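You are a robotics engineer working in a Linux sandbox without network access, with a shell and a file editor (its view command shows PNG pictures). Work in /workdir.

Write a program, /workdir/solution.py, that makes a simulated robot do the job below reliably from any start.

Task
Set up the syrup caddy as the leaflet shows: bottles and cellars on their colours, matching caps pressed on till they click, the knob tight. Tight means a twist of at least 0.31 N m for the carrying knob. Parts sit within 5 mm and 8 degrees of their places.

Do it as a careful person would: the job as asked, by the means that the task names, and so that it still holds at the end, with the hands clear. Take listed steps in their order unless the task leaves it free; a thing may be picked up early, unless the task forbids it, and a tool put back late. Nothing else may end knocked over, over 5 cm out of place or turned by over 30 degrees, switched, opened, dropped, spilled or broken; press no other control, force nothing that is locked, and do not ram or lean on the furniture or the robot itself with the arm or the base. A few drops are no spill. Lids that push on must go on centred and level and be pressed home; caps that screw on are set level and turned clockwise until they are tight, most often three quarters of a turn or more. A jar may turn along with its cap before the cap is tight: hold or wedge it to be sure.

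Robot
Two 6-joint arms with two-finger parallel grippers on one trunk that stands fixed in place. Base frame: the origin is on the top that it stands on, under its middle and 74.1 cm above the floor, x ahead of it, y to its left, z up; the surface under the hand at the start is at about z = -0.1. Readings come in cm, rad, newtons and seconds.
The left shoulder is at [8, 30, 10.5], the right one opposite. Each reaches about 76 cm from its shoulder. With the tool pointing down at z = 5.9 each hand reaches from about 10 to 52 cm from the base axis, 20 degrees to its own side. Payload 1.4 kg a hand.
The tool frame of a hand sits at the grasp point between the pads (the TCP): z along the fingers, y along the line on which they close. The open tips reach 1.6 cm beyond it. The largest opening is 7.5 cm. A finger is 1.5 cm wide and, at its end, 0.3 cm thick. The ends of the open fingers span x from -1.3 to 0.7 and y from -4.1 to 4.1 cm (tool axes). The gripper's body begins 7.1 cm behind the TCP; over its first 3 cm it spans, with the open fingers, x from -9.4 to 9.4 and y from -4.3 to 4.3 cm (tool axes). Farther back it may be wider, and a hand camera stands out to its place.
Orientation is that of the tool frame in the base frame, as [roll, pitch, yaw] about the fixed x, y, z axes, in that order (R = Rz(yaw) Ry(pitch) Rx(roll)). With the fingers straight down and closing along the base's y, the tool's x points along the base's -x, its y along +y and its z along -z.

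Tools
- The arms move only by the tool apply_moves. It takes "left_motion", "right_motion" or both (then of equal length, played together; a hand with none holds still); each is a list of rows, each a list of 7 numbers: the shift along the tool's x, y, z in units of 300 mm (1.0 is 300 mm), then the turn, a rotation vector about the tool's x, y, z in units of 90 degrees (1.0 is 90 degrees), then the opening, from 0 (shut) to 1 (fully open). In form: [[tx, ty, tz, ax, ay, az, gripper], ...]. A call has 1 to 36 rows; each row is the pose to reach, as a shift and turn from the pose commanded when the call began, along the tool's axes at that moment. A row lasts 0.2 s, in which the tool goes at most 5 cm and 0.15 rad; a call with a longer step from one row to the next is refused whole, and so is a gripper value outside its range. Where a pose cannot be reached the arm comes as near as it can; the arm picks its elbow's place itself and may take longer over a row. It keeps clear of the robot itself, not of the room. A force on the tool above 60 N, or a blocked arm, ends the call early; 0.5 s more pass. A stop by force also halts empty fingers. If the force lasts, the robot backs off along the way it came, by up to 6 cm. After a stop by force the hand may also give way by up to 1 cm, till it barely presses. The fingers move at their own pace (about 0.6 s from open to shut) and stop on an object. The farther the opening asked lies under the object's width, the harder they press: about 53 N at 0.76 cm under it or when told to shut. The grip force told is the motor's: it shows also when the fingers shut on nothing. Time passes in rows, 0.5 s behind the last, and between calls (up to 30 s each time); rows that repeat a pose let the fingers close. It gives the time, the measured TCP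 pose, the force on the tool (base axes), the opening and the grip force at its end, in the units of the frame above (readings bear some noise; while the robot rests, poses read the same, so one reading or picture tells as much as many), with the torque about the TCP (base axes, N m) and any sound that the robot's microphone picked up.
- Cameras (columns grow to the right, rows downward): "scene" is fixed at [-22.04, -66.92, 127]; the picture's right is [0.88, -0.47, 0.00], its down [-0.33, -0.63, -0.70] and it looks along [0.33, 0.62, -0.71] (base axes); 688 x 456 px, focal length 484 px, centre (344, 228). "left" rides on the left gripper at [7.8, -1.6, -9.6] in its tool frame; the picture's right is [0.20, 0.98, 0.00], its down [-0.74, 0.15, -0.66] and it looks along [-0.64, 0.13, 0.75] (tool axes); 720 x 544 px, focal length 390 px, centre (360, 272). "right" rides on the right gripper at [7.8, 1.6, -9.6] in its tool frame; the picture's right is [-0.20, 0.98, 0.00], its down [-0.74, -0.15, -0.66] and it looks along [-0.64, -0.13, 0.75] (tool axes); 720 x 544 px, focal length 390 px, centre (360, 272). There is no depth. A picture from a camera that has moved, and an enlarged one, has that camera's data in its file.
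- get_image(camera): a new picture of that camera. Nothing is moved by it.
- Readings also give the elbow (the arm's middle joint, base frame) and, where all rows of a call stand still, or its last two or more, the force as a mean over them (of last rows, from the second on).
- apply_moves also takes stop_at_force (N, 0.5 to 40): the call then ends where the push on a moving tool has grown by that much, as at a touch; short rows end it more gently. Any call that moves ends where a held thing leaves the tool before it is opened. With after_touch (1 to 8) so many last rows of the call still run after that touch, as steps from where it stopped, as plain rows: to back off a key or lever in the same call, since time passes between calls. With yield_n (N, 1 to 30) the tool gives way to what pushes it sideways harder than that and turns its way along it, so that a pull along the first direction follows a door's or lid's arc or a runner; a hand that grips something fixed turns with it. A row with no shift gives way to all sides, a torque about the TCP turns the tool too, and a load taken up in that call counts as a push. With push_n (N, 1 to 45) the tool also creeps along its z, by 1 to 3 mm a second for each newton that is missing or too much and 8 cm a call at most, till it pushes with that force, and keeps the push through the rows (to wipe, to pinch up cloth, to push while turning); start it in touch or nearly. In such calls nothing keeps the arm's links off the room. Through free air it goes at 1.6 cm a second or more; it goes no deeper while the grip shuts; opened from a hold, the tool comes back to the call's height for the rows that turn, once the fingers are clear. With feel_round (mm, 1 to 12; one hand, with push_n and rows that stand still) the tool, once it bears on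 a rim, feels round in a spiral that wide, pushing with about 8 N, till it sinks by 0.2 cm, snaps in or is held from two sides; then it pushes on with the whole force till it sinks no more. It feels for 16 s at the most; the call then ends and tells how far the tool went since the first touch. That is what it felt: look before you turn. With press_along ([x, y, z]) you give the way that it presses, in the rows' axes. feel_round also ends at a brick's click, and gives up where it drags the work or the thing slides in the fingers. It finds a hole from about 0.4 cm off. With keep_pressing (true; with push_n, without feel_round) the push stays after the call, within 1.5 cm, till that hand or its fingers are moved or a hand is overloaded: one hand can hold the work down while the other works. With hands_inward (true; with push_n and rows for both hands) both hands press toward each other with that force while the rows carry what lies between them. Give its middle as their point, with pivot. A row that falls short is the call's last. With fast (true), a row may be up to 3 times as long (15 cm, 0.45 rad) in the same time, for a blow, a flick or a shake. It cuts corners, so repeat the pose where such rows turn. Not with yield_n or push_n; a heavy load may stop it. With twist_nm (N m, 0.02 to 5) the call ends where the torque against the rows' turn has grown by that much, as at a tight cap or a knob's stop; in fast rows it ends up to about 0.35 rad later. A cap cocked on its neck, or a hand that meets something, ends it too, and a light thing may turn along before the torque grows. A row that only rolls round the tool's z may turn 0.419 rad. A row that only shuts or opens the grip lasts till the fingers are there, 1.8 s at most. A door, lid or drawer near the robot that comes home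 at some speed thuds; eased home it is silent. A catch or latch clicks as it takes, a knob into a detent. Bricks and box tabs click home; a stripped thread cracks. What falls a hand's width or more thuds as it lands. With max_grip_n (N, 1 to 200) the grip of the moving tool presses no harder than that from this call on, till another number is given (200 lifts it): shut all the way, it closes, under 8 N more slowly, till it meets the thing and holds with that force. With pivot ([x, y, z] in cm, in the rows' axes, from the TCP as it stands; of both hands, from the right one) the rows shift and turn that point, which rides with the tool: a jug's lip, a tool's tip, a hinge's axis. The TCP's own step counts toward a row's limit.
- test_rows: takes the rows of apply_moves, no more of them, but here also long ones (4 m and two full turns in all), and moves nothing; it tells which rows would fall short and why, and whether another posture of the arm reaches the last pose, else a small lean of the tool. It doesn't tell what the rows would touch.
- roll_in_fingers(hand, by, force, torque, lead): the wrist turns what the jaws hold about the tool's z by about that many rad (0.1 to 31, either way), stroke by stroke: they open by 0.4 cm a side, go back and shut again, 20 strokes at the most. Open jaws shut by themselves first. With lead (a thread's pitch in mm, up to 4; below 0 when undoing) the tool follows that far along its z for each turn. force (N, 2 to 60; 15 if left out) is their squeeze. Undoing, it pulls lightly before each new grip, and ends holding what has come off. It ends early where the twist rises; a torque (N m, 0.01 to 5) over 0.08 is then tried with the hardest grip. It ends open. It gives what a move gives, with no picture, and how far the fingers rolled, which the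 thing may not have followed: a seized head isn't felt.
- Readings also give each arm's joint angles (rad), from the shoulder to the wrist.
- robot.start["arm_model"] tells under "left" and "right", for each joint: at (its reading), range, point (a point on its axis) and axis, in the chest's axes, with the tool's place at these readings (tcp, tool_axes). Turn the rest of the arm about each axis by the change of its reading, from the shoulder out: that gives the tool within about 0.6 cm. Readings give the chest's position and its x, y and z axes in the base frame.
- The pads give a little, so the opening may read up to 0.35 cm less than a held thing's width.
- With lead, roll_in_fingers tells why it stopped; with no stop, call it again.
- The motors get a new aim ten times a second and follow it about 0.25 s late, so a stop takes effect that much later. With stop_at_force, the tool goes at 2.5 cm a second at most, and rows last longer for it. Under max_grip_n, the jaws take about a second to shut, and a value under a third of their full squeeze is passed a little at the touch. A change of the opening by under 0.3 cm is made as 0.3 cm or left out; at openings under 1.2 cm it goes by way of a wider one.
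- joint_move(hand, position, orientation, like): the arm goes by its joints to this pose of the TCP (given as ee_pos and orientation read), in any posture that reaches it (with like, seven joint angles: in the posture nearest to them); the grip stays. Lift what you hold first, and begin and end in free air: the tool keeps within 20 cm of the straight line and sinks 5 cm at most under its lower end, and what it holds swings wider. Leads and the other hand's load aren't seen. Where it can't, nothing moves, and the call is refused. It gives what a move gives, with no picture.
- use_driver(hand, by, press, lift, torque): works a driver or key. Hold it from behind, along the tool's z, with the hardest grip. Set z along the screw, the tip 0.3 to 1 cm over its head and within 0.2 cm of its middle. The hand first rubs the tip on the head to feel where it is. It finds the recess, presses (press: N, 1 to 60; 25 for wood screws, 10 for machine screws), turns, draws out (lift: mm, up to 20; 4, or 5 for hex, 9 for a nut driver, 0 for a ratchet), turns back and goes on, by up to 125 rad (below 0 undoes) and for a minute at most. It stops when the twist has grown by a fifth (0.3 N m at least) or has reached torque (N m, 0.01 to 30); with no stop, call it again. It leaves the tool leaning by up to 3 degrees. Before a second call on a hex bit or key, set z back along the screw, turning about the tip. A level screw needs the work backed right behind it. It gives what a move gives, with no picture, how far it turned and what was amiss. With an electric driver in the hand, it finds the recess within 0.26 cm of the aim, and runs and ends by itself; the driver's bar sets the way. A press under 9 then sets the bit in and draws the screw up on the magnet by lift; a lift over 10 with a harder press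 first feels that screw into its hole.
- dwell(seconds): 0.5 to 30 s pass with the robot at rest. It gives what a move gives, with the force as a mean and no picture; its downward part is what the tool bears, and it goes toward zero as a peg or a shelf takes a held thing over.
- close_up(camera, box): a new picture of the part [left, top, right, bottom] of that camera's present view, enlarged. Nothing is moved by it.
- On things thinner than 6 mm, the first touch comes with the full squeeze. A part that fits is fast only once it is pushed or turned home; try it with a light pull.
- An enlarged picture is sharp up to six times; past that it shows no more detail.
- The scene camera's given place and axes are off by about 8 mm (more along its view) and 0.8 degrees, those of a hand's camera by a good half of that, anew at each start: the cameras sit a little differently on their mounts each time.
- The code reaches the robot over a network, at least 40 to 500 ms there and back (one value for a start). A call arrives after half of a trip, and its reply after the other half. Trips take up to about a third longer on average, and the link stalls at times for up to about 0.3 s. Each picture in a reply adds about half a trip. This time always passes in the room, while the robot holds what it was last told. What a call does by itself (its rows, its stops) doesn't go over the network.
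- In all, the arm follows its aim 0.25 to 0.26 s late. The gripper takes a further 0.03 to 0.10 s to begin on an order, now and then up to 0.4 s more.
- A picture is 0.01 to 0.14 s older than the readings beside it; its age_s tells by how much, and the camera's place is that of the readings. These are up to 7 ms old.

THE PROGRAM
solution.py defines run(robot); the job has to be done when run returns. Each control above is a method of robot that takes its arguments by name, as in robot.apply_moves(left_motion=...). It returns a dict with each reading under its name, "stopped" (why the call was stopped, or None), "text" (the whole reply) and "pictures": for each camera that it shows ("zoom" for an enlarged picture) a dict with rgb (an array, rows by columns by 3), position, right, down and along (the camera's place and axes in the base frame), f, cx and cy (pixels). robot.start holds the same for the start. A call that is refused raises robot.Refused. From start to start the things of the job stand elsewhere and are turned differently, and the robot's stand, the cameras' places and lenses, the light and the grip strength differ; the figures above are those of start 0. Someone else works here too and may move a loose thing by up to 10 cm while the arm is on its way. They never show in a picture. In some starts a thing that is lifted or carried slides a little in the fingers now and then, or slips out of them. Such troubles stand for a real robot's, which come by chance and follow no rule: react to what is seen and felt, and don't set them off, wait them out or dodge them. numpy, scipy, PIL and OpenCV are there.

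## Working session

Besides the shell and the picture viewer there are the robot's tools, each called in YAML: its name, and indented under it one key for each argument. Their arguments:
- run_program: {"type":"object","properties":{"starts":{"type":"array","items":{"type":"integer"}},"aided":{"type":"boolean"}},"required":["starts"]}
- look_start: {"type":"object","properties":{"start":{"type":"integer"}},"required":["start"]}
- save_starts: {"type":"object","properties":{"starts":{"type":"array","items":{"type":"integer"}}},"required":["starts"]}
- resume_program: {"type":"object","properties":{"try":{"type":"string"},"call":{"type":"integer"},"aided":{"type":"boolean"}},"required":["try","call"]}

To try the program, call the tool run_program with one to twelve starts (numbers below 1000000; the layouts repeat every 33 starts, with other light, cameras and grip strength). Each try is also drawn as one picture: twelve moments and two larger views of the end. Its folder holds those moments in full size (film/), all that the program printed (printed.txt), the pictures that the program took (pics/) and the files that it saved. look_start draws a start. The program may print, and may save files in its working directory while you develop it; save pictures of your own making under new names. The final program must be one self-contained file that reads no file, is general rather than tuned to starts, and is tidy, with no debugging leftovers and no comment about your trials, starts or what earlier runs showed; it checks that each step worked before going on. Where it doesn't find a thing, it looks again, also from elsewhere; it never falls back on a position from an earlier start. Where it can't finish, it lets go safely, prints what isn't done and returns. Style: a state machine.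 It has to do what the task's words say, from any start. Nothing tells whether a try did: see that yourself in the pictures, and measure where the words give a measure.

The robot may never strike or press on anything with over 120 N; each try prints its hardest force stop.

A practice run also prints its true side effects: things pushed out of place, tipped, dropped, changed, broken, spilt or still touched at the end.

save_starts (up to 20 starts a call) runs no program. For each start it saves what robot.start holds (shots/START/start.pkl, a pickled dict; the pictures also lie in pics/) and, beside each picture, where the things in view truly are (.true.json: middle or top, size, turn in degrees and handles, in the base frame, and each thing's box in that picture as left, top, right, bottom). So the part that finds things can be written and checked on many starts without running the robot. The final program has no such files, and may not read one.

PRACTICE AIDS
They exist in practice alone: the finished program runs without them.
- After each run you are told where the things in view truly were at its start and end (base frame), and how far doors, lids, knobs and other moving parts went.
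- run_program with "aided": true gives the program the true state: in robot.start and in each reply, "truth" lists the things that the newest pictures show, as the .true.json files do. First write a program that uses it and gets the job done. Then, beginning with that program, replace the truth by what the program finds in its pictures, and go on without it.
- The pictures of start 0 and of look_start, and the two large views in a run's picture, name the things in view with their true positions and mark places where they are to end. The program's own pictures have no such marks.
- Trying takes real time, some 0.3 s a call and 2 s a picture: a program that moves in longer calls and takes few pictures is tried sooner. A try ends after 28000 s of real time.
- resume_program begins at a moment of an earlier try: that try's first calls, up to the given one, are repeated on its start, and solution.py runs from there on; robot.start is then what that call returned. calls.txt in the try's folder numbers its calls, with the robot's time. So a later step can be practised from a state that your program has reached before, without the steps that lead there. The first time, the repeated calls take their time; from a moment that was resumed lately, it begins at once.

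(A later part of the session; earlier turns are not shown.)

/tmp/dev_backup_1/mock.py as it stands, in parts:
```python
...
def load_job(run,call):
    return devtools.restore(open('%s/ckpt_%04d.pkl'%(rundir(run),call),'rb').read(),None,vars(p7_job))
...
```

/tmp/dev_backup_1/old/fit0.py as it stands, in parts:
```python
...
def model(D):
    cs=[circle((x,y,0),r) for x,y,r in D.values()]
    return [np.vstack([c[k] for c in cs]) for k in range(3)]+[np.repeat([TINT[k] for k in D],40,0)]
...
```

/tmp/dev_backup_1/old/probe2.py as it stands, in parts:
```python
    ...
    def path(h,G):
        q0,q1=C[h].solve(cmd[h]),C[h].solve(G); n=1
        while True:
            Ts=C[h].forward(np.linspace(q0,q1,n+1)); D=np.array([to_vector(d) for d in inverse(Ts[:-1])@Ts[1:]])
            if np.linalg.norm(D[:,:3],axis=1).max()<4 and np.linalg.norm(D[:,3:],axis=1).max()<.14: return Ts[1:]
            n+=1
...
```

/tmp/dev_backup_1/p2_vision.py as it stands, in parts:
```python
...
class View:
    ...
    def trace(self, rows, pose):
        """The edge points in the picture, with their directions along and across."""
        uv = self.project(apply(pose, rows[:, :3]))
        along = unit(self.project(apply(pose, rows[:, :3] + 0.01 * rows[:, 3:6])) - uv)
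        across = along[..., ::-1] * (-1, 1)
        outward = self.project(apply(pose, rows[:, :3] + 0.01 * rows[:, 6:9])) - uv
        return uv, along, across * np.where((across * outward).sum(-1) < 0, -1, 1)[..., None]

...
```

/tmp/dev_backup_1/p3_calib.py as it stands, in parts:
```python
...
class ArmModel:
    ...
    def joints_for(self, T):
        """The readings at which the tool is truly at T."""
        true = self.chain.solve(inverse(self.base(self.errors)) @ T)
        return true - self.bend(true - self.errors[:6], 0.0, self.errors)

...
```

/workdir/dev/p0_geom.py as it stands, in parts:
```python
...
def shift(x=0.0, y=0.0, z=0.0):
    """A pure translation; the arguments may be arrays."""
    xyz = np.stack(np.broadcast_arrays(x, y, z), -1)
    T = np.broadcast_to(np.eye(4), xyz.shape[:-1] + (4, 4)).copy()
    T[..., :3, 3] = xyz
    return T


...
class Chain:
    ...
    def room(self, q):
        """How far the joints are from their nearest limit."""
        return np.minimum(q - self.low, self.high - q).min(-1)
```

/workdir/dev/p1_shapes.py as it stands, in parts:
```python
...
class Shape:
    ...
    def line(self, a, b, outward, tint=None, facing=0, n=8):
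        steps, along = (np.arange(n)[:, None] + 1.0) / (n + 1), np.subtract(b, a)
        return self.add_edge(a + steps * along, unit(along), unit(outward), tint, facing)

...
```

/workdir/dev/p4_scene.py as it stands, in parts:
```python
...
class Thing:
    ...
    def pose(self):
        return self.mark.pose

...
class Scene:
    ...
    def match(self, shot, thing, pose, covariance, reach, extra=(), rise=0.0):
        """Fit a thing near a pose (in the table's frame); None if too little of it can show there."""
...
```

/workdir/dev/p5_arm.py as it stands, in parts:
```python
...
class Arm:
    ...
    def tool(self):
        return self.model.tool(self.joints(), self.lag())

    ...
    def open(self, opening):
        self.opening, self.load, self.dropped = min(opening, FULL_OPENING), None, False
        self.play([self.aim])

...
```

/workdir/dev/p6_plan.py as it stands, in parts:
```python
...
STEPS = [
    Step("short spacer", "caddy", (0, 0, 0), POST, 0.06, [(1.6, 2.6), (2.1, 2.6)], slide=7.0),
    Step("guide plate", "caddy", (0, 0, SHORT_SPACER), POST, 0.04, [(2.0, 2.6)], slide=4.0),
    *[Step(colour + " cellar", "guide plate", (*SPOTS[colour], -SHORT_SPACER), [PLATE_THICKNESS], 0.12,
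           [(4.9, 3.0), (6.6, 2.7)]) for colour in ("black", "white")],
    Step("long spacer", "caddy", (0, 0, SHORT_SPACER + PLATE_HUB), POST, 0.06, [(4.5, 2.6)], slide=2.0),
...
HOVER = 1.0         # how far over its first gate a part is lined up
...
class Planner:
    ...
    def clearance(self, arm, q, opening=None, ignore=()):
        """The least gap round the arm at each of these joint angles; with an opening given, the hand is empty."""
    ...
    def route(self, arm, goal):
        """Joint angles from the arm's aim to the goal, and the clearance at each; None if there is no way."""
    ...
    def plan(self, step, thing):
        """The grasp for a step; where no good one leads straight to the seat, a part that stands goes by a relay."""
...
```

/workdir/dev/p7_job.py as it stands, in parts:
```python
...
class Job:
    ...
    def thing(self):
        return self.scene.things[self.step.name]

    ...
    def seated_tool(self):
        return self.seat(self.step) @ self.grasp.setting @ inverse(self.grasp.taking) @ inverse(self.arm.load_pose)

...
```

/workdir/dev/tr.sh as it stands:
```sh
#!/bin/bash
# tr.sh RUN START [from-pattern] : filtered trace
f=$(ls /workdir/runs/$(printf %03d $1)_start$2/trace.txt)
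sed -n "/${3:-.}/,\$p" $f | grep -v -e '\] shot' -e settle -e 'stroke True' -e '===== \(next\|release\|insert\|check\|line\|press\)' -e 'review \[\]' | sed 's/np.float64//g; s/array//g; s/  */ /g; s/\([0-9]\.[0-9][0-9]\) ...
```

```bash
cd /workdir; dev/tr.sh 19 12 'pick knob' | head -150
```

```text
[152|338|59] ===== pick knob
[152|338|60] grasp right rank 0 score -0.47 tilt 20 take -0.19 set -0.10 slide 0.0 False
[155|347|60] hover 9.20 (116, 0.82) [-0.03 0.01 0. -0. -0. -0. ]
[157|351|60] gripped 3.46 3.60 26.30 [-0.02 0.12 -0.07]
[160|357|60] in hand (88, 0.83, ([-0.08, 0.12, 0.04, 0.1 , 0.17, -0.04])) (88, 0.83, ([-0.11, 0.12, 0.07, 0.06, 0.29, -0.1 ])) [ 30. 4.3 15.4 -11. 1. ]
[163|361|61] in hand (88, 0.8, ([-0.02, -0.01, 0.02, -0.08, 0.06, 0.03])) (88, 0.8, ([-0.02, -0. , 0.02, -0.04, 0.06, 0.07])) [ 29.7 4.6 15.5 -10. 0. ]
[167|368|61] peck 0 [0. 0.] [-0.07 0.06 0.84] [ 0.01 0.04 -0.64] [2.1 3.9 2.3]
[168|369|61] down 0.00 [-0.04 0.1 0.68] [ 0.5 -1.2 3.7]
[168|369|61] ===== screw knob
[200|435|61] heard ['stopped in row 3 (right hand): the torque grew by the amount asked; the commanded pose is now the measured one']
[200|435|61] stroke False 0.55 [0.03 0.07 0.73] -0.02 [-1.6 -1.5 -0.8] 3.43
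[204|440|61] ===== tighten knob
[205|443|61] tighten 3.00 -0.03 0.06 [-0.11 -0.04 0.5 ] [-1.2 0.6 9.4] [0.03 2.23 2.48 2.18 0.89 0.74] 3.43
[206|445|61] tighten 6.00 0.02 0.06 [-0.06 -0.09 0.51] [-0.6 1.6 8.8] [0.13 2.21 2.53 2.13 1.09 1.18] 3.43
[207|446|61] tighten 9.00 0.01 0.06 [-0.12 -0.07 0.47] [-1.6 -0.5 8.2] [0.07 2.11 2.62 2.06 1.03 1.17] 3.43
[208|448|61] tighten 12.00 -0.01 0.06 [-0.11 -0.08 0.47] [-0.8 -0.1 9. ] [0.07 2.23 2.44 2.27 0.95 1.23] 3.43
[209|449|61] tighten 15.00 0.00 0.06 [-0.13 -0.06 0.49] [0.1 1.1 8. ] [0.03 2.33 2.35 2.44 0.77 0.92] 3.42
[210|451|61] tighten 18.00 -0.07 0.06 [-0.1 -0.09 0.49] [-0.1 2.1 10.4] [0.08 2.54 2.01 2.77 0.76 0.86] 3.42
[211|452|61] tighten 21.00 0.00 0.06 [-0.19 -0.01 0.48] [-0.8 -0.7 7.1] [-0.02 2.2 2.54 2.37 0.6 0.71] 3.42
[215|458|61] ===== screw knob
[242|515|61] heard ['stopped in row 4 (right hand): the torque grew by the amount asked; the commanded pose is now the measured one']
[242|515|61] stroke False 0.45 [-0.05 0.14 0.52] -0.05 [ 0. -1.6 0.4] 3.46
[246|519|61] ===== tighten knob
[247|522|61] tighten 3.00 -0.03 0.06 [-0.2 0.12 0.31] [-2.6 -1.1 7.4] [-0.23 2.06 2.57 2.19 0.67 1.53] 3.47
[248|524|61] tighten 6.00 0.00 0.06 [-0.09 0.03 0.3 ] [-0.7 0.7 6.8] [-0.04 1.91 2.78 2.01 0.9 2.02] 3.47
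[249|525|61] tighten 9.00 0.05 0.06 [-0.25 0.14 0.34] [0.4 2.7 8.3] [-0.22 1.97 2.77 2.15 0.77 1.47] 3.47
[250|527|61] tighten 12.00 -0.04 0.06 [-0.22 0.12 0.31] [0.4 0. 6.9] [-0.16 2.12 2.48 2.45 0.75 1.36] 3.47
[251|528|61] tighten 15.00 -0.07 0.06 [-0. -0.01 0.32] [-0.5 1.2 7.8] [0.07 2.4 2.05 2.95 0.7 1.02] 3.47
[252|530|61] tighten 18.00 -0.03 0.06 [-0.29 0.11 0.29] [-0.6 -1. 7.1] [-0.22 2.36 2.09 2.83 0.58 0.91] 3.47
[253|531|61] tighten 21.00 -0.02 0.06 [-0.17 0.11 0.3 ] [-1.4 2. 9.3] [-0.06 2.22 2.3 2.81 0.76 1.28] 3.47
[257|538|61] ===== screw knob
[264|553|61] heard ['stopped in row 9 (right hand): the torque grew by the amount asked; the commanded pose is now the measured one']
[264|553|61] stroke False 0.43 [-0.04 0.1 0.55] -0.05 [ 1.6 -0.5 0.7] 3.42
[268|559|61] ===== tighten knob
[269|562|61] tighten 3.00 -0.01 0.06 [-0.11 -0.04 0.39] [1.2 0.8 9.3] [-0.07 2.22 2.57 2.06 0.63 1.42] 3.42
[270|563|61] tighten 6.00 0.00 0.06 [-0.02 -0.1 0.39] [-1.6 0.5 9.2] [0.1 1.94 2.98 1.74 0.9 1.52] 3.42
[271|565|61] tighten 9.00 -0.05 0.06 [-0.23 0.05 0.38] [-1. 0.5 10.4] [-0.18 1.93 3. 1.85 0.57 1.06] 3.42
[272|566|61] tighten 12.00 0.01 0.06 [-0.15 -0.01 0.39] [-0.1 2.2 10. ] [-0.04 2.01 2.89 1.98 0.68 1.14] 3.42
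[273|568|61] tighten 15.00 -0.02 0.06 [-0.22 0.05 0.36] [-1.5 0.7 9.1] [-0.14 1.78 3.2 1.78 0.57 1.14] 3.43
[274|569|61] tighten 18.00 0.01 0.06 [-0.28 0.08 0.36] [ 0.3 -1.5 9.1] [-0.18 1.99 2.89 2.09 0.6 0.98] 3.43
[275|571|61] tighten 21.00 0.01 0.06 [-0.26 0.06 0.38] [0.6 1.3 8.2] [-0.14 2.02 2.87 2.13 0.53 0.88] 3.43
[279|577|61] ===== screw knob
[436|911|62] heard ['stopped in row 3 (right hand): the torque grew by the amount asked; the commanded pose is now the measured one']
[436|911|62] stroke False 0.00 [-0.11 0.12 -0.02] -0.03 [ 0.2 -0.9 0.1] 3.46
[440|915|62] ===== tighten knob
[441|918|62] tighten 3.00 0.35 0.06 [-0.08 0.02 -0.28] [1.3 0.5 8.2] [0.01 2.13 2.15 2.36 1.29 3.05] 3.46
[442|920|62] tighten 6.00 0.48 0.06 [-0.06 0.04 -0.29] [0.5 0.7 9.3] [0.06 2.37 1.73 2.81 1.64 3.84] 3.46
[443|921|62] tighten 9.00 0.42 0.06 [-0.07 0.08 -0.32] [1.9 1.1 8.6] [0.05 2.5 1.45 3.23 1.58 3.54] 3.46
[444|923|62] tighten 12.00 0.15 0.06 [-0.21 0.06 -0.35] [0.1 0.2 7.9] [-0.08 2.07 2.11 2.59 1.02 2.01] 3.42
[445|924|62] tighten 15.00 0.56 0.06 [-0.16 0.03 -0.35] [-0.1 -0.3 5.3] [-0.01 2.12 2.02 2.59 1.6 4.37] 3.42
[446|926|62] tighten 18.00 0.59 0.06 [-0.08 -0.02 -0.39] [-2.1 -2.9 6.2] [0.05 2.02 2.1 2.58 1.6 4.66] 3.38
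[450|930|63] check (103, 0.32) [ 0. 0. -0.] 0.00 [ 29.8 4.4 13. -89. 0. ] [ 29.8 4.32 -0.1 -141. 0. ]
[450|930|63] review [('caddy', 73, 0.0), ('guide plate', 75, 0.25), ('knob', 103, 0.33), ('black cellar', 121, 0.3), ('white cellar', 104, 0.34)] 476 0.26
[450|930|63] TROUBLE check the caddy is not where it was [ 29.8 4.4 13. -89. 0. ]
[450|930|63] ===== recover knob
[452|933|63] ===== survey knob
[459|953|69] assembly [29.06 4.57] -142.30 [(0.77), (0.86), (0.80)] [ 29.8 4.32 -0.1 -141. 0. ]
[459|953|70] assembly [28.43 4.87] -143.56 [(0.73), (0.66), (0.87)] [ 29.8 4.32 -0.1 -141. 0. ]
[459|953|70] assembly [29.76 4.28] -140.96 [(0.73), (0.77), (0.81)] [ 29.8 4.32 -0.1 -141. 0. ]
[459|953|71] ===== pick green bottle
[459|953|74] grasp left rank 0 score -0.14 tilt 8 take -0.00 set -0.11 slide 0.0 False
[461|963|74] hover 5.80 (102, 0.93) [ 0.01 -0.02 -0.03 0. -0. 0. ]
[463|967|74] gripped 4.42 4.60 25.70 [0.09 0.04 0.08]
[466|974|74] in hand (92, 0.99, ([-0.09, 0.05, -0.08, 0.52, -0.43, -0.16])) (92, 0.97, ([-0.08, 0.05, -0.08, 0.52, -0.5 , -0.34])) [ 27.1 -1.6 5.2 157. 0. ]
[467|974|75] in hand (92, 0.99, ([ 0. , -0. , -0. , 0.03, -0.01, -0.01])) (92, 0.98, ([ 0. , -0. , -0. , 0.03, -0.01, -0.02])) [ 27.1 -1.6 5.2 157. 0. ]
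[469|978|75] peck 0 [0. 0.] [0. 0.01 0.39] [-0.23 -0.06 -0.73] [ 0.6 -0.9 1. ]
[470|980|75] down 0.00 [-0.17 -0.12 0.1 ] [0.1 0. 0.7]
[473|982|75] check (100, 0.88) [0.18 0.01 0.02] 0.51 [ 26.8 -1.7 1.1 157. 0. ] [ 29.8 4.32 -0.1 -141. 0. ]
[473|982|75] ===== pick blue bottle
[473|982|76] grasp left rank 0 score -0.41 tilt 8 take -0.25 set -0.12 slide 0.0 False
[475|988|77] hover 5.84 (102, 0.89) [-0.05 0.04 0.02 -0. -0. 0. ]
[479|995|77] gripped 4.51 4.60 30.50 [-0.04 -0.07 0.2 ]
[482|1002|77] in hand (92, 0.99, ([ 0.02, -0.08, -0.11, 0.16, -0.18, -0.05])) (92, 0.97, ([ 0.02, -0.08, -0.12, 0.14, -0.2 , -0.08])) [ 36.4 5.6 5.6 -55. 1. ]
[485|1006|78] in hand (92, 0.94, ([ 0.01, -0. , -0.01, -0.04, -0.07, 0.01])) (92, 0.93, ([ 0.01, 0. , -0.01, -0.06, -0.07, 0.04])) [ 36.2 5.6 4.6 -54. 1. ]
[489|1012|78] peck 0 [0. 0.] [ 0.07 -0.05 0.33] [-0.01 -0.11 -0.5 ] [ 2.4 -2.6 0.1]
[490|1014|78] down 0.00 [-0.06 -0.04 0.16] [ 1.3 -0.7 0. ]
[493|1017|78] check (102, 0.89) [ 0.07 -0.14 0.03] 0.53 [ 36.2 5.6 1.1 -54. 0. ] [ 29.8 4.32 -0.1 -141. 0. ]
[493|1017|78] ===== pick red bottle
[493|1017|81] grasp left rank 0 score -0.63 tilt 32 take -0.01 set -0.24 slide 0.0 False
[495|1023|81] hover 6.06 (104, 1.01) [-0.01 -0.02 0.02 0. -0. -0. ]
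[498|1029|81] gripped 4.45 4.60 25.80 [ 0.04 0.02 -0.27]
[499|1031|84] TROUBLE line_up there is no free way for the left arm [ 48.7 35.5 11.2 -92. 0. ]
[499|1031|84] ===== recover red bottle
[500|1035|84] ===== survey red bottle
[500|1035|87] TROUBLE line_up there is no free way for the left arm [ 48.6 35.5 12.2 -92. 0. ]
[500|1035|87] ===== recover red bottle
[501|1038|87] ===== survey red bottle
[501|1038|89] TROUBLE line_up there is no free way for the left arm [ 48.6 35.4 13.1 -92. 0. ]
[501|1038|89] ===== recover red bottle
[502|1042|89] ===== set_down red bottle
[506|1049|89] ===== pick red bottle
[506|1049|92] grasp left rank 0 score -0.63 tilt 32 take -0.01 set -0.24 slide 0.0 False
[508|1053|92] hover 6.03 (102, 1.04) [ 0. 0. -0. -0. 0. 0.]
[511|1058|92] gripped 4.44 4.60 26.10 [ 0. -0.04 -0.11]
[514|1066|94] in hand (92, 0.82, ([-0.14, -0.06, 0. , -0.42, 0.62, 0.27])) (92, 0.85, ([ 0. , -0.09, -0.29, -0.21, -0.72, 0.61])) [ 22.8 3.2 5.3 -117. 1. ]
[517|1070|94] in hand (91, 0.87, ([ 0. , 0. , -0. , -0.07, -0.07, 0.05])) (91, 0.89, ([ 0.13, -0.02, -0.27, 0.02, -1.28, -0.03])) [ 23.1 3.5 4.9 -115. 1. ]
[520|1075|95] peck 0 [0. 0.] [-0.02 0.01 0.36] [-0.08 -0.09 -0.54] [ 0.1 -1. 1. ]
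[521|1076|95] down 0.00 [-0. -0.07 0.09] [-0.1 0.7 0.1]
[524|1079|95] check (104, 0.91) [0.07 0.08 0.05] 0.07 [ 23.1 3.1 1.1 -116. 0. ] [ 29.8 4.32 -0.1 -141. 0. ]
[524|1079|95] ===== pick yellow bottle
[524|1079|98] grasp left rank 0 score -0.64 tilt -8 take -0.12 set -0.20 slide 0.0 False
[526|1089|99] hover 5.76 (98, 0.95) [ 0.04 0.03 -0.01 -0. 0. 0. ]
[529|1095|99] gripped 4.33 4.60 26.10 [-0.07 0.06 -0.31]
[533|1105|100] in hand (87, 0.95, ([-0.14, -0.11, -0.1 , -0.12, -0.48, -0.01])) (87, 0.96, ([-0.14, -0.12, -0.11, -0.07, -0.54, -0.03])) [ 32.7 10.7 5.1 119. 0. ]
[535|1107|100] in hand (88, 0.95, ([-0. , -0. , 0. , 0.01, -0.04, 0.06])) (87, 0.91, ([-0. , -0. , -0. , 0.02, -0.04, 0.01])) [ 32.5 10.4 5. 119. 1. ]
[539|1114|100] peck 0 [0. 0.] [ 0.04 -0.04 0.28] [-0.08 0.11 -0.56] [0.3 0.2 0.3]
[540|1115|100] down 0.00 [-0.04 -0.03 0.11] [ 0.8 -0.8 -0.3]
[543|1118|100] check (100, 0.86) [ 0.09 -0.01 0.1 ] 0.51 [ 32.5 10.4 1.1 119. 0. ] [ 29.8 4.32 -0.1 -141. 0. ]
[543|1118|100] ===== pick green cap
[543|1118|103] grasp left rank 0 score -0.54 tilt 8 take -0.33 set -0.17 slide 0.0 False
[545|1126|103] hover 10.69 (97, 0.78) [-0.05 -0.01 -0. 0. -0. -0. ]
[548|1132|103] gripped 3.64 3.80 27.00 [-0.03 0.13 -0.19]
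[551|1138|104] in hand (65, 0.75, ([-0.04, 0.09, -0.09, 0.24, -0.02, -0.03])) (63, 0.73, ([-0.04, 0.09, -0.09, 0.19, -0.07, -0.14])) [ 26.6 -1.9 11.9 -158. 1. ]
[554|1142|104] in hand (64, 0.84, ([-0. , 0. , 0. , -0.11, -0.06, 0.01])) (64, 0.84, ([-0. , 0. , -0. , -0.11, -0.07, 0.07])) [ 26.9 -1.6 11.7 -157. 0. ]
[558|1148|104] peck 0 [0. 0.] [-0.04 -0.07 0.48] [ 0.01 0.04 -0.57] [ 1.4 -1.4 0.7]
[559|1150|104] down 0.00 [-0.02 0.06 0.29] [ 1.7 -2.5 3.1]
[561|1152|104] press 5 [0.01 0.07 0.21] [-0.24 -0.29 0.09] [-1.7 2.2 6.1] 3.61
[562|1153|104] press 10 [-0.16 -0.01 0.15] [-0.13 -0.26 -0.39] [-0.7 0.2 9. ] 3.61
[563|1154|104] press 15 [-0.21 -0.03 0.04] [ 0.12 -0.33 -0.35] [-0.9 1.1 15.4] 3.61
[564|1156|104] heard ['heard: snap']
[564|1156|104] press 20 [-0.18 0.03 -0.06] [ 0.27 -0.18 -0.25] [-0.8 1.7 20. ] 3.61
[565|1157|104] press 25 [-0.26 0.14 -0.27] [ 0.52 -0.02 -0.27] [ 0.2 -1.4 24. ] 3.61
[566|1158|104] press 30 [-0.36 0.11 -0.61] [ 1. 0.25 -0.39] [ 0. 0.3 28.2] 3.61
[567|1160|104] press 35 [-0.27 0.2 -0.71] [ 0.88 0.23 -0.16] [-0.1 -1.6 31.3] 3.61
[568|1161|105] press 40 [-0.28 0.19 -0.76] [ 0.99 0.24 -0.29] [-0.1 -1. 36.7] 3.61
[569|1162|105] press 45 [-0.22 0.2 -0.86] [ 1.28 0.53 -0.38] [-1.9 1.7 39.8] 3.61
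[570|1165|105] TROUBLE press the green cap did not click [ 26.7 -1.7 9.5 -158. 0. ]
[570|1165|105] ===== recover green cap
[572|1168|105] ===== survey green cap
[572|1168|105] ===== pick green cap
[572|1168|107] grasp right rank 0 score -0.35 tilt 8 take -0.16 set -0.16 slide 0.0 False
[575|1179|108] hover 4.08 (97, 0.76) [ 0. 0.01 -0.04 -0. 0. -0. ]
[578|1185|108] gripped 3.62 3.80 26.20 [-0.02 -0.07 0.09]
[580|1188|108] press 5 [-0.04 -0.06 0.25] [0.06 0.07 0.19] [ 1.2 -0.7 6.9] 3.61
[581|1189|108] press 10 [-0.08 -0.11 0.19] [0.18 0.21 0.18] [-0.1 -0.5 10.3] 3.61
[582|1190|108] press 15 [-0.16 -0.06 0.11] [0.22 0.36 0.12] [ 0.9 0. 14.8] 3.61
[583|1192|108] press 20 [-0.28 -0.02 0.06] [0.01 0.47 0.33] [ 0.1 0.1 21.2] 3.61
[584|1193|108] press 25 [-0.39 -0.13 -0.16] [-0.28 0.87 0.36] [-0.7 -0.3 23.9] 3.61
[585|1194|108] press 30 [-0.34 -0.16 -0.5 ] [-0.78 1.33 0.16] [ 0.1 0. 28. ] 3.61
[586|1196|108] press 35 [-0.43 -0.13 -0.59] [-0.81 1.45 0.28] [ 1.7 -0.6 32.2] 3.61
[587|1197|108] press 40 [-0.56 -0.11 -0.71] [-0.98 1.68 0.28] [ 1.8 1.4 36.2] 3.61
[588|1198|108] press 45 [-0.68 -0.14 -0.94] [-1.41 2.19 0.33] [ 0.6 0.2 39.8] 3.62
[589|1201|108] TROUBLE press the green cap did not click [ 26.8 -1.8 9.5 -158. 0. ]
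[589|1201|108] ===== recover green cap
[591|1204|108] ===== survey green cap
[591|1204|108] ===== pick green cap
[591|1204|111] grasp right rank 0 score -0.36 tilt 8 take -0.16 set -0.16 slide 0.0 False
[593|1207|111] hover 4.08 (97, 0.77) [-0.04 0.04 -0.01 0. -0. -0. ]
[595|1211|111] gripped 3.62 3.80 26.80 [ 0.01 0.05 -0.06]
[597|1214|111] press 5 [ 0.09 -0.06 0.13] [-0.02 0.13 -0.13] [1.2 2. 6.8] 3.61
```

```bash
cd /workdir; ls -l --time-style=full-iso runs/019_start12/{solution.py,start.pkl,trace.txt,film.png} | cut -c30-; grep 'stroke True' runs/019_start12/trace.txt | tail -26 | cut -c1-120; dev/tr.sh 19 12 'pick short' | head -14;  dev/tr.sh 19 12 | grep -e review -e renewed | head -40
```

```text
027 1970-01-01 00:00:00.000000000 +0000 runs/019_start12/film.png
909 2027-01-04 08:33:31.767998129 +0000 runs/019_start12/solution.py
043 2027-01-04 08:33:32.750225673 +0000 runs/019_start12/start.pkl
433 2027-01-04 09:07:57.505979224 +0000 runs/019_start12/trace.txt
[306|635|62] stroke True 0.32 [-0.05  0.18  0.29] 0.07 [-2.  -2.6 -0.1] 3.43
[311|646|62] stroke True 0.30 [-0.    0.11  0.32] -0.03 [-1.   0.5  0. ] 3.43
[316|656|62] stroke True 0.28 [-0.07  0.11  0.24] 0.05 [-0.9 -0.2  1.4] 3.44
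[321|667|62] stroke True 0.26 [-0.09  0.2   0.34] 0.04 [1.3 1.4 4.6] 3.43
[326|678|62] stroke True 0.24 [-0.07  0.18  0.29] 0.04 [1.4 0.8 4.2] 3.44
[331|689|62] stroke True 0.22 [-0.04  0.13  0.3 ] 0.05 [-1.1  0.3  2.8] 3.44
[336|700|62] stroke True 0.20 [0.01 0.11 0.28] 0.04 [-1.3  0.   1.9] 3.44
[341|711|62] stroke True 0.18 [0.01 0.13 0.32] 0.06 [-0.6  2.   1.5] 3.44
[346|722|62] stroke True 0.16 [0.1  0.09 0.24] 0.10 [-0.3 -0.3  2.3] 3.46
[351|733|62] stroke True 0.14 [-0.01  0.11  0.23] 0.04 [-0.1 -0.3  0.6] 3.46
[356|744|62] stroke True 0.12 [-0.03  0.06  0.15] 0.06 [-1.4 -0.3  0.9] 3.46
[361|754|62] stroke True 0.09 [-0.12  0.14  0.01] 0.10 [ 0.1 -1.4  1.9] 3.47
[366|765|62] stroke True 0.07 [-0.05  0.12  0.07] 0.03 [1.5 3.1 5.7] 3.46
[371|776|62] stroke True 0.05 [-0.06  0.1   0.14] 0.04 [-1.2 -1.2  0.7] 3.46
[376|788|62] stroke True 0.03 [-0.1   0.11  0.09] 0.07 [-0.7 -0.7  1.6] 3.46
[381|798|62] stroke True 0.01 [-0.02  0.1   0.05] 0.06 [0.  2.4 2.9] 3.46
[386|808|62] stroke True 0.00 [-0.03  0.07  0.01] 0.04 [-0.7  1.8  1.2] 3.46
[391|819|62] stroke True 0.00 [-0.05  0.1   0.08] 0.34 [-1.2 -2.3  2.9] 3.43
[396|829|62] stroke True 0.00 [-0.58 -0.1   0.06] 0.56 [ 0.9 -0.5  1.9] 3.38
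[401|840|62] stroke True 0.00 [-0.3   0.33  0.02] 0.51 [1.  1.5 2.1] 3.41
[406|850|62] stroke True 0.00 [-0.31  0.15  0.12] 0.58 [-0.1 -0.8  0.8] 3.47
[411|860|62] stroke True 0.00 [-0.37 -0.06  0.  ] 0.51 [ 0.1 -0.9  1.2] 3.47
[416|872|62] stroke True 0.00 [-0.37  0.39  0.07] 0.70 [0.4 0.9 2.4] 3.40
[421|883|62] stroke True 0.00 [-0.4   0.47  0.08] 0.49 [-0.2 -0.2  1.9] 3.41
[426|893|62] stroke True 0.00 [-0.26 -0.05 -0.01] 0.49 [ 0.3 -0.8  1.4] 3.47
[431|903|62] stroke True 0.00 [-0.16 -0.18 -0.01] 0.49 [ 0.  -1.3  0.5] 3.47
[54|138|37] ===== pick short spacer
[54|138|42] grasp right rank 0 score -1.69 tilt -20 take -0.40 set -0.77 slide 5.7 False
[58|177|42] hover 10.19 (99, 0.67) [-0.03 -0.01 -0. -0. -0. -0. ]
[61|183|42] gripped 2.50 2.60 31.10 [ 0.03 -0.12 -0.14]
[64|188|43] in hand (70, 0.31, ([ 0.04, 0.02, 0.07, -0.77, -1.12, -0.3 ])) (71, 0.42, ([-0.46, 0.01, 0.83, 0.05, 0.19, 0.08])) [ 29.9 4.3 15.5 -132. 0. ]
[67|192|43] in hand (72, 0.39, ([ 0. , 0.04, 0. , 0.6 , -0.06, 0.21])) (71, 0.39, ([ 0.01, 0.02, 0. , 0.2 , -0.23, 0.32])) [ 29.9 4.6 16.4 -132. 0. ]
[67|192|43] TROUBLE line_up the short spacer does not sit in the fingers as it should [ 29.9 4.6 16.4 -132. 0. ]
[67|192|43] ===== recover short spacer
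[68|194|43] ===== survey short spacer
[70|195|43] in hand (72, 0.42, ([-0. , 0.03, 0. , 0.44, -0.12, 0.16])) (71, 0.42, ([ 0. , 0.02, 0.01, 0.19, -0.25, 0.29])) [ 29.9 4.6 16.3 -131. 1. ]
[73|198|43] in hand (71, 0.41, ([-0.01, -0.01, 0.01, 0.03, -0.05, 0.01])) (72, 0.43, ([-0.04, -0. , 0.04, 0.17, 0.16, 0.29])) [ 30. 4.5 16.3 -132. 1. ]
[77|205|43] peck 0 [0. 0.] [-0. -0.12 0.21] [-0.05 0.1 -0.47] [0.7 1. 0.3]
[78|207|43] down 5.72 [-0.08 0.09 6.12] [0.1 1. 0.5]
[81|210|43] check (50, 0.7) [ 0.08 -0.06 -0. ] 0.84 [ 29.8 4.4 1.1 -134. 0. ] [ 29.8 4.5 -0.1 -90. 0. ]
[450|930|63] review [('caddy', 73, 0.0), ('guide plate', 75, 0.25), ('knob', 103, 0.33), ('black cellar', 121, 0.3), ('white cellar', 104, 0.34)] 476 0.26
[610|1233|115] review [('green bottle', 56, 0.52)] 660 0.76
[645|1287|122] review [('green bottle', 56, 0.58)] 656 0.79
[679|1340|129] review [('green bottle', 56, 0.56)] 647 0.77
```

```bash
cd /workdir; cat > dev/rt.py <<'EOF'
import sys,glob,os,re
d=glob.glob('/workdir/runs/%03d_start%s'%(int(sys.argv[1]),sys.argv[2]))[0]
prev=None
for l in open(d+'/trace.txt'):
    m=re.match(r'\[(\d+)\|(\d+)\|(\d+)\] ===== (.*)',l)
    if m:
        c,t,cpu=map(int,m.groups()[:3]); mt=os.path.getmtime('%s/ckpt_%04d.pkl'%(d,c))
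        if prev and c>prev[0]: print('%-28s calls %3d sim %4d cpu %3d real %4.0f'%(prev[4],c-prev[0],t-prev[1],cpu-prev[2],mt-prev[3]))
        prev=(c,t,cpu,mt,m.group(4))
EOF
python dev/rt.py 19 12 | head -90
```

```text
begin None                   calls   6 sim   10 cpu   1 real    6
calibrate None               calls  24 sim   61 cpu   6 real   51
calibrate None               calls  24 sim   67 cpu   6 real   79
pick short spacer            calls   8 sim   47 cpu   5 real   37
line_up short spacer         calls   5 sim    7 cpu   1 real   10
recover short spacer         calls   1 sim    2 cpu   0 real    1
line_up short spacer         calls   5 sim    4 cpu   0 real    7
insert short spacer          calls   5 sim    9 cpu   0 real   11
release short spacer         calls   2 sim    3 cpu   0 real    2
check short spacer           calls   1 sim    0 cpu   0 real    1
pick guide plate             calls   6 sim   16 cpu   2 real   16
line_up guide plate          calls   5 sim    7 cpu   2 real   11
insert guide plate           calls   5 sim   10 cpu   0 real   11
release guide plate          calls   2 sim    3 cpu   0 real    3
check guide plate            calls   1 sim    0 cpu   0 real    1
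pick black cellar            calls   7 sim   18 cpu   4 real   19
line_up black cellar         calls   5 sim    7 cpu   0 real   10
insert black cellar          calls   4 sim    6 cpu   0 real    7
release black cellar         calls   2 sim    3 cpu   0 real    2
check black cellar           calls   1 sim    0 cpu   1 real    1
pick white cellar            calls   5 sim   13 cpu   3 real   15
line_up white cellar         calls   4 sim    8 cpu   1 real   11
insert white cellar          calls   3 sim    5 cpu   0 real    6
release white cellar         calls   2 sim    2 cpu   0 real    2
check white cellar           calls   1 sim    0 cpu   1 real    1
pick long spacer             calls   7 sim   15 cpu   1 real   15
line_up long spacer          calls   3 sim    3 cpu   1 real    7
insert long spacer           calls   5 sim   10 cpu   0 real   11
release long spacer          calls   2 sim    2 cpu   0 real    3
check long spacer            calls   1 sim    0 cpu   0 real    1
pick knob                    calls   6 sim   15 cpu   1 real   13
line_up knob                 calls   5 sim    8 cpu   1 real   12
insert knob                  calls   5 sim    8 cpu   0 real   12
screw knob                   calls  36 sim   71 cpu   0 real  111
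tighten knob                 calls  11 sim   18 cpu   0 real   37
screw knob                   calls  31 sim   61 cpu   0 real   90
tighten knob                 calls  11 sim   19 cpu   0 real   30
screw knob                   calls  11 sim   21 cpu   0 real   35
tighten knob                 calls  11 sim   18 cpu   0 real   35
screw knob                   calls 161 sim  338 cpu   1 real  533
tighten knob                 calls   7 sim   13 cpu   0 real   25
release knob                 calls   2 sim    2 cpu   0 real    2
check knob                   calls   1 sim    0 cpu   1 real    1
recover knob                 calls   2 sim    3 cpu   0 real    2
survey knob                  calls   7 sim   20 cpu   8 real   21
pick green bottle            calls   5 sim   16 cpu   3 real   17
line_up green bottle         calls   3 sim    5 cpu   1 real   10
insert green bottle          calls   3 sim    6 cpu   0 real    6
release green bottle         calls   2 sim    2 cpu   0 real    2
check green bottle           calls   1 sim    0 cpu   0 real    1
pick blue bottle             calls   7 sim   15 cpu   2 real   13
line_up blue bottle          calls   5 sim    9 cpu   1 real   14
insert blue bottle           calls   5 sim    8 cpu   0 real   10
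release blue bottle          calls   2 sim    3 cpu   0 real    2
check blue bottle            calls   1 sim    0 cpu   0 real    1
pick red bottle              calls   6 sim   14 cpu   3 real   19
recover red bottle           calls   1 sim    4 cpu   0 real    7
recover red bottle           calls   1 sim    3 cpu   0 real    7
recover red bottle           calls   1 sim    4 cpu   0 real    4
set_down red bottle          calls   4 sim    7 cpu   0 real    7
pick red bottle              calls   6 sim   12 cpu   3 real   13
line_up red bottle           calls   5 sim    9 cpu   2 real   14
insert red bottle            calls   4 sim    6 cpu   1 real    8
release red bottle           calls   2 sim    3 cpu   0 real    2
check red bottle             calls   1 sim    0 cpu   0 real    1
pick yellow bottle           calls   6 sim   18 cpu   4 real   18
line_up yellow bottle        calls   5 sim   10 cpu   1 real   16
insert yellow bottle         calls   5 sim    8 cpu   0 real   10
release yellow bottle        calls   2 sim    3 cpu   0 real    2
check yellow bottle          calls   1 sim    0 cpu   0 real    1
pick green cap               calls   6 sim   16 cpu   4 real   18
line_up green cap            calls   5 sim    8 cpu   0 real   13
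insert green cap             calls   5 sim    8 cpu   0 real   10
press green cap              calls  11 sim   15 cpu   1 real   43
recover green cap            calls   2 sim    3 cpu   0 real    2
pick green cap               calls   6 sim   17 cpu   3 real   17
press green cap              calls  11 sim   16 cpu   0 real   45
recover green cap            calls   2 sim    3 cpu   0 real    3
pick green cap               calls   4 sim    7 cpu   3 real    9
press green cap              calls  11 sim   16 cpu   0 real   40
recover green cap            calls   2 sim    2 cpu   0 real    2
pick green cap               calls   4 sim    8 cpu   4 real   11
press green cap              calls  11 sim   16 cpu   0 real   41
recover green cap            calls   2 sim    3 cpu   0 real    3
pick green cap               calls   5 sim    9 cpu   3 real   12
press green cap              calls  11 sim   16 cpu   0 real   42
recover green cap            calls   2 sim    3 cpu   0 real    2
pick green cap               calls   4 sim    8 cpu   4 real   11
press green cap              calls  11 sim   15 cpu   0 real   39
recover green cap            calls   2 sim    3 cpu   0 real    3
```

```bash
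cd /tmp/o; cat > /workdir/dev/t6.py <<'EOF'
from mock import *
j,_=load_job(19,499); P=j.planner; a=j.arm
goal=a.model.joints_for(shift(z=j.step.mouth+HOVER)@j.seated_tool())
print(a.aim,goal,P.clearance(a,np.array([a.aim,goal])),a.model.room(np.array([a.aim,goal])))
print(a.model.tool(a.aim)[:3,3],a.model.tool(goal)[:3,3])
print(P.clearance(a,np.linspace(a.aim,goal,30)))
L=a.line(a.model.tool(goal),0,14); print(P.clearance(a,L),a.model.room(L))
j,_=load_job(19,54); P=j.planner; j.step=STEPS[0]; g=P.plan(j.step,j.thing); print(g.note); a=g.arm; a.opening=4.1
goal=a.line(j.thing.pose@g.taking,10.19,0)[0]; r=P.route(a,goal); print(a.aim,goal,len(r[0]),r[1])
EOF
python /workdir/dev/t6.py; grep -A6 '^55\b' /workdir/runs/019_start12/calls.txt | cut -c1-150
```

```text
[ 0.12  0.28  1.37  0.95 -0.03 -0.08] [-1.13 -0.08  1.97  0.87 -0.42 -0.85] [4.   0.78] [0.59 0.67]
[47.75 35.69 17.45] [21.93  3.61 11.46]
[ 4.    4.    4.    4.    3.56  1.93  0.8  -0.09 -0.3   0.32  1.43  2.68  3.76  4.    4.    3.37  1.98  0.84 -0.15 -0.73 -0.81 -1.   -0.78 -0.91 -0.88 -0.92 -0.53  0.33  1.    0.78]
[0.78 1.64 1.64 1.64 1.88 2.38 2.44 2.44 2.45 2.71 2.71 2.71 2.72 2.72 3.15 3.81] [0.67 0.63 0.59 0.56 0.52 0.48 0.45 0.41 0.37 0.34 0.3  0.26 0.22 0.18 0.14 0.1 ]
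right rank 0 score -1.69 tilt -20 take -0.40 set -0.77 slide 5.7
[ 0.39 -0.24  1.6   1.39  0.03  1.76] [ 0.99  0.1   1.79  1.31  0.34 -1.3 ] 54 [4.   4.   4.   4.   4.   4.   4.   4.   4.   4.   4.   4.   4.   4.   4.   4.   4.   4.   4.   4.   4.   4.   4.   4.   4.   4.   4.   4.   4.   4.   4.   4.   4.   4.   4.   4.   4.   4.   4.   4.   4.   4.   4.
 4.   4.   4.   4.   4.   4.   4.   4.   3.97 3.91 4.  ]
55 169.2 s apply_moves
56 174.2 s apply_moves
57 176.9 s apply_moves
58 177.1 s get_image
59 179.6 s apply_moves
60 181.1 s apply_moves
61 183.1 s apply_moves
```

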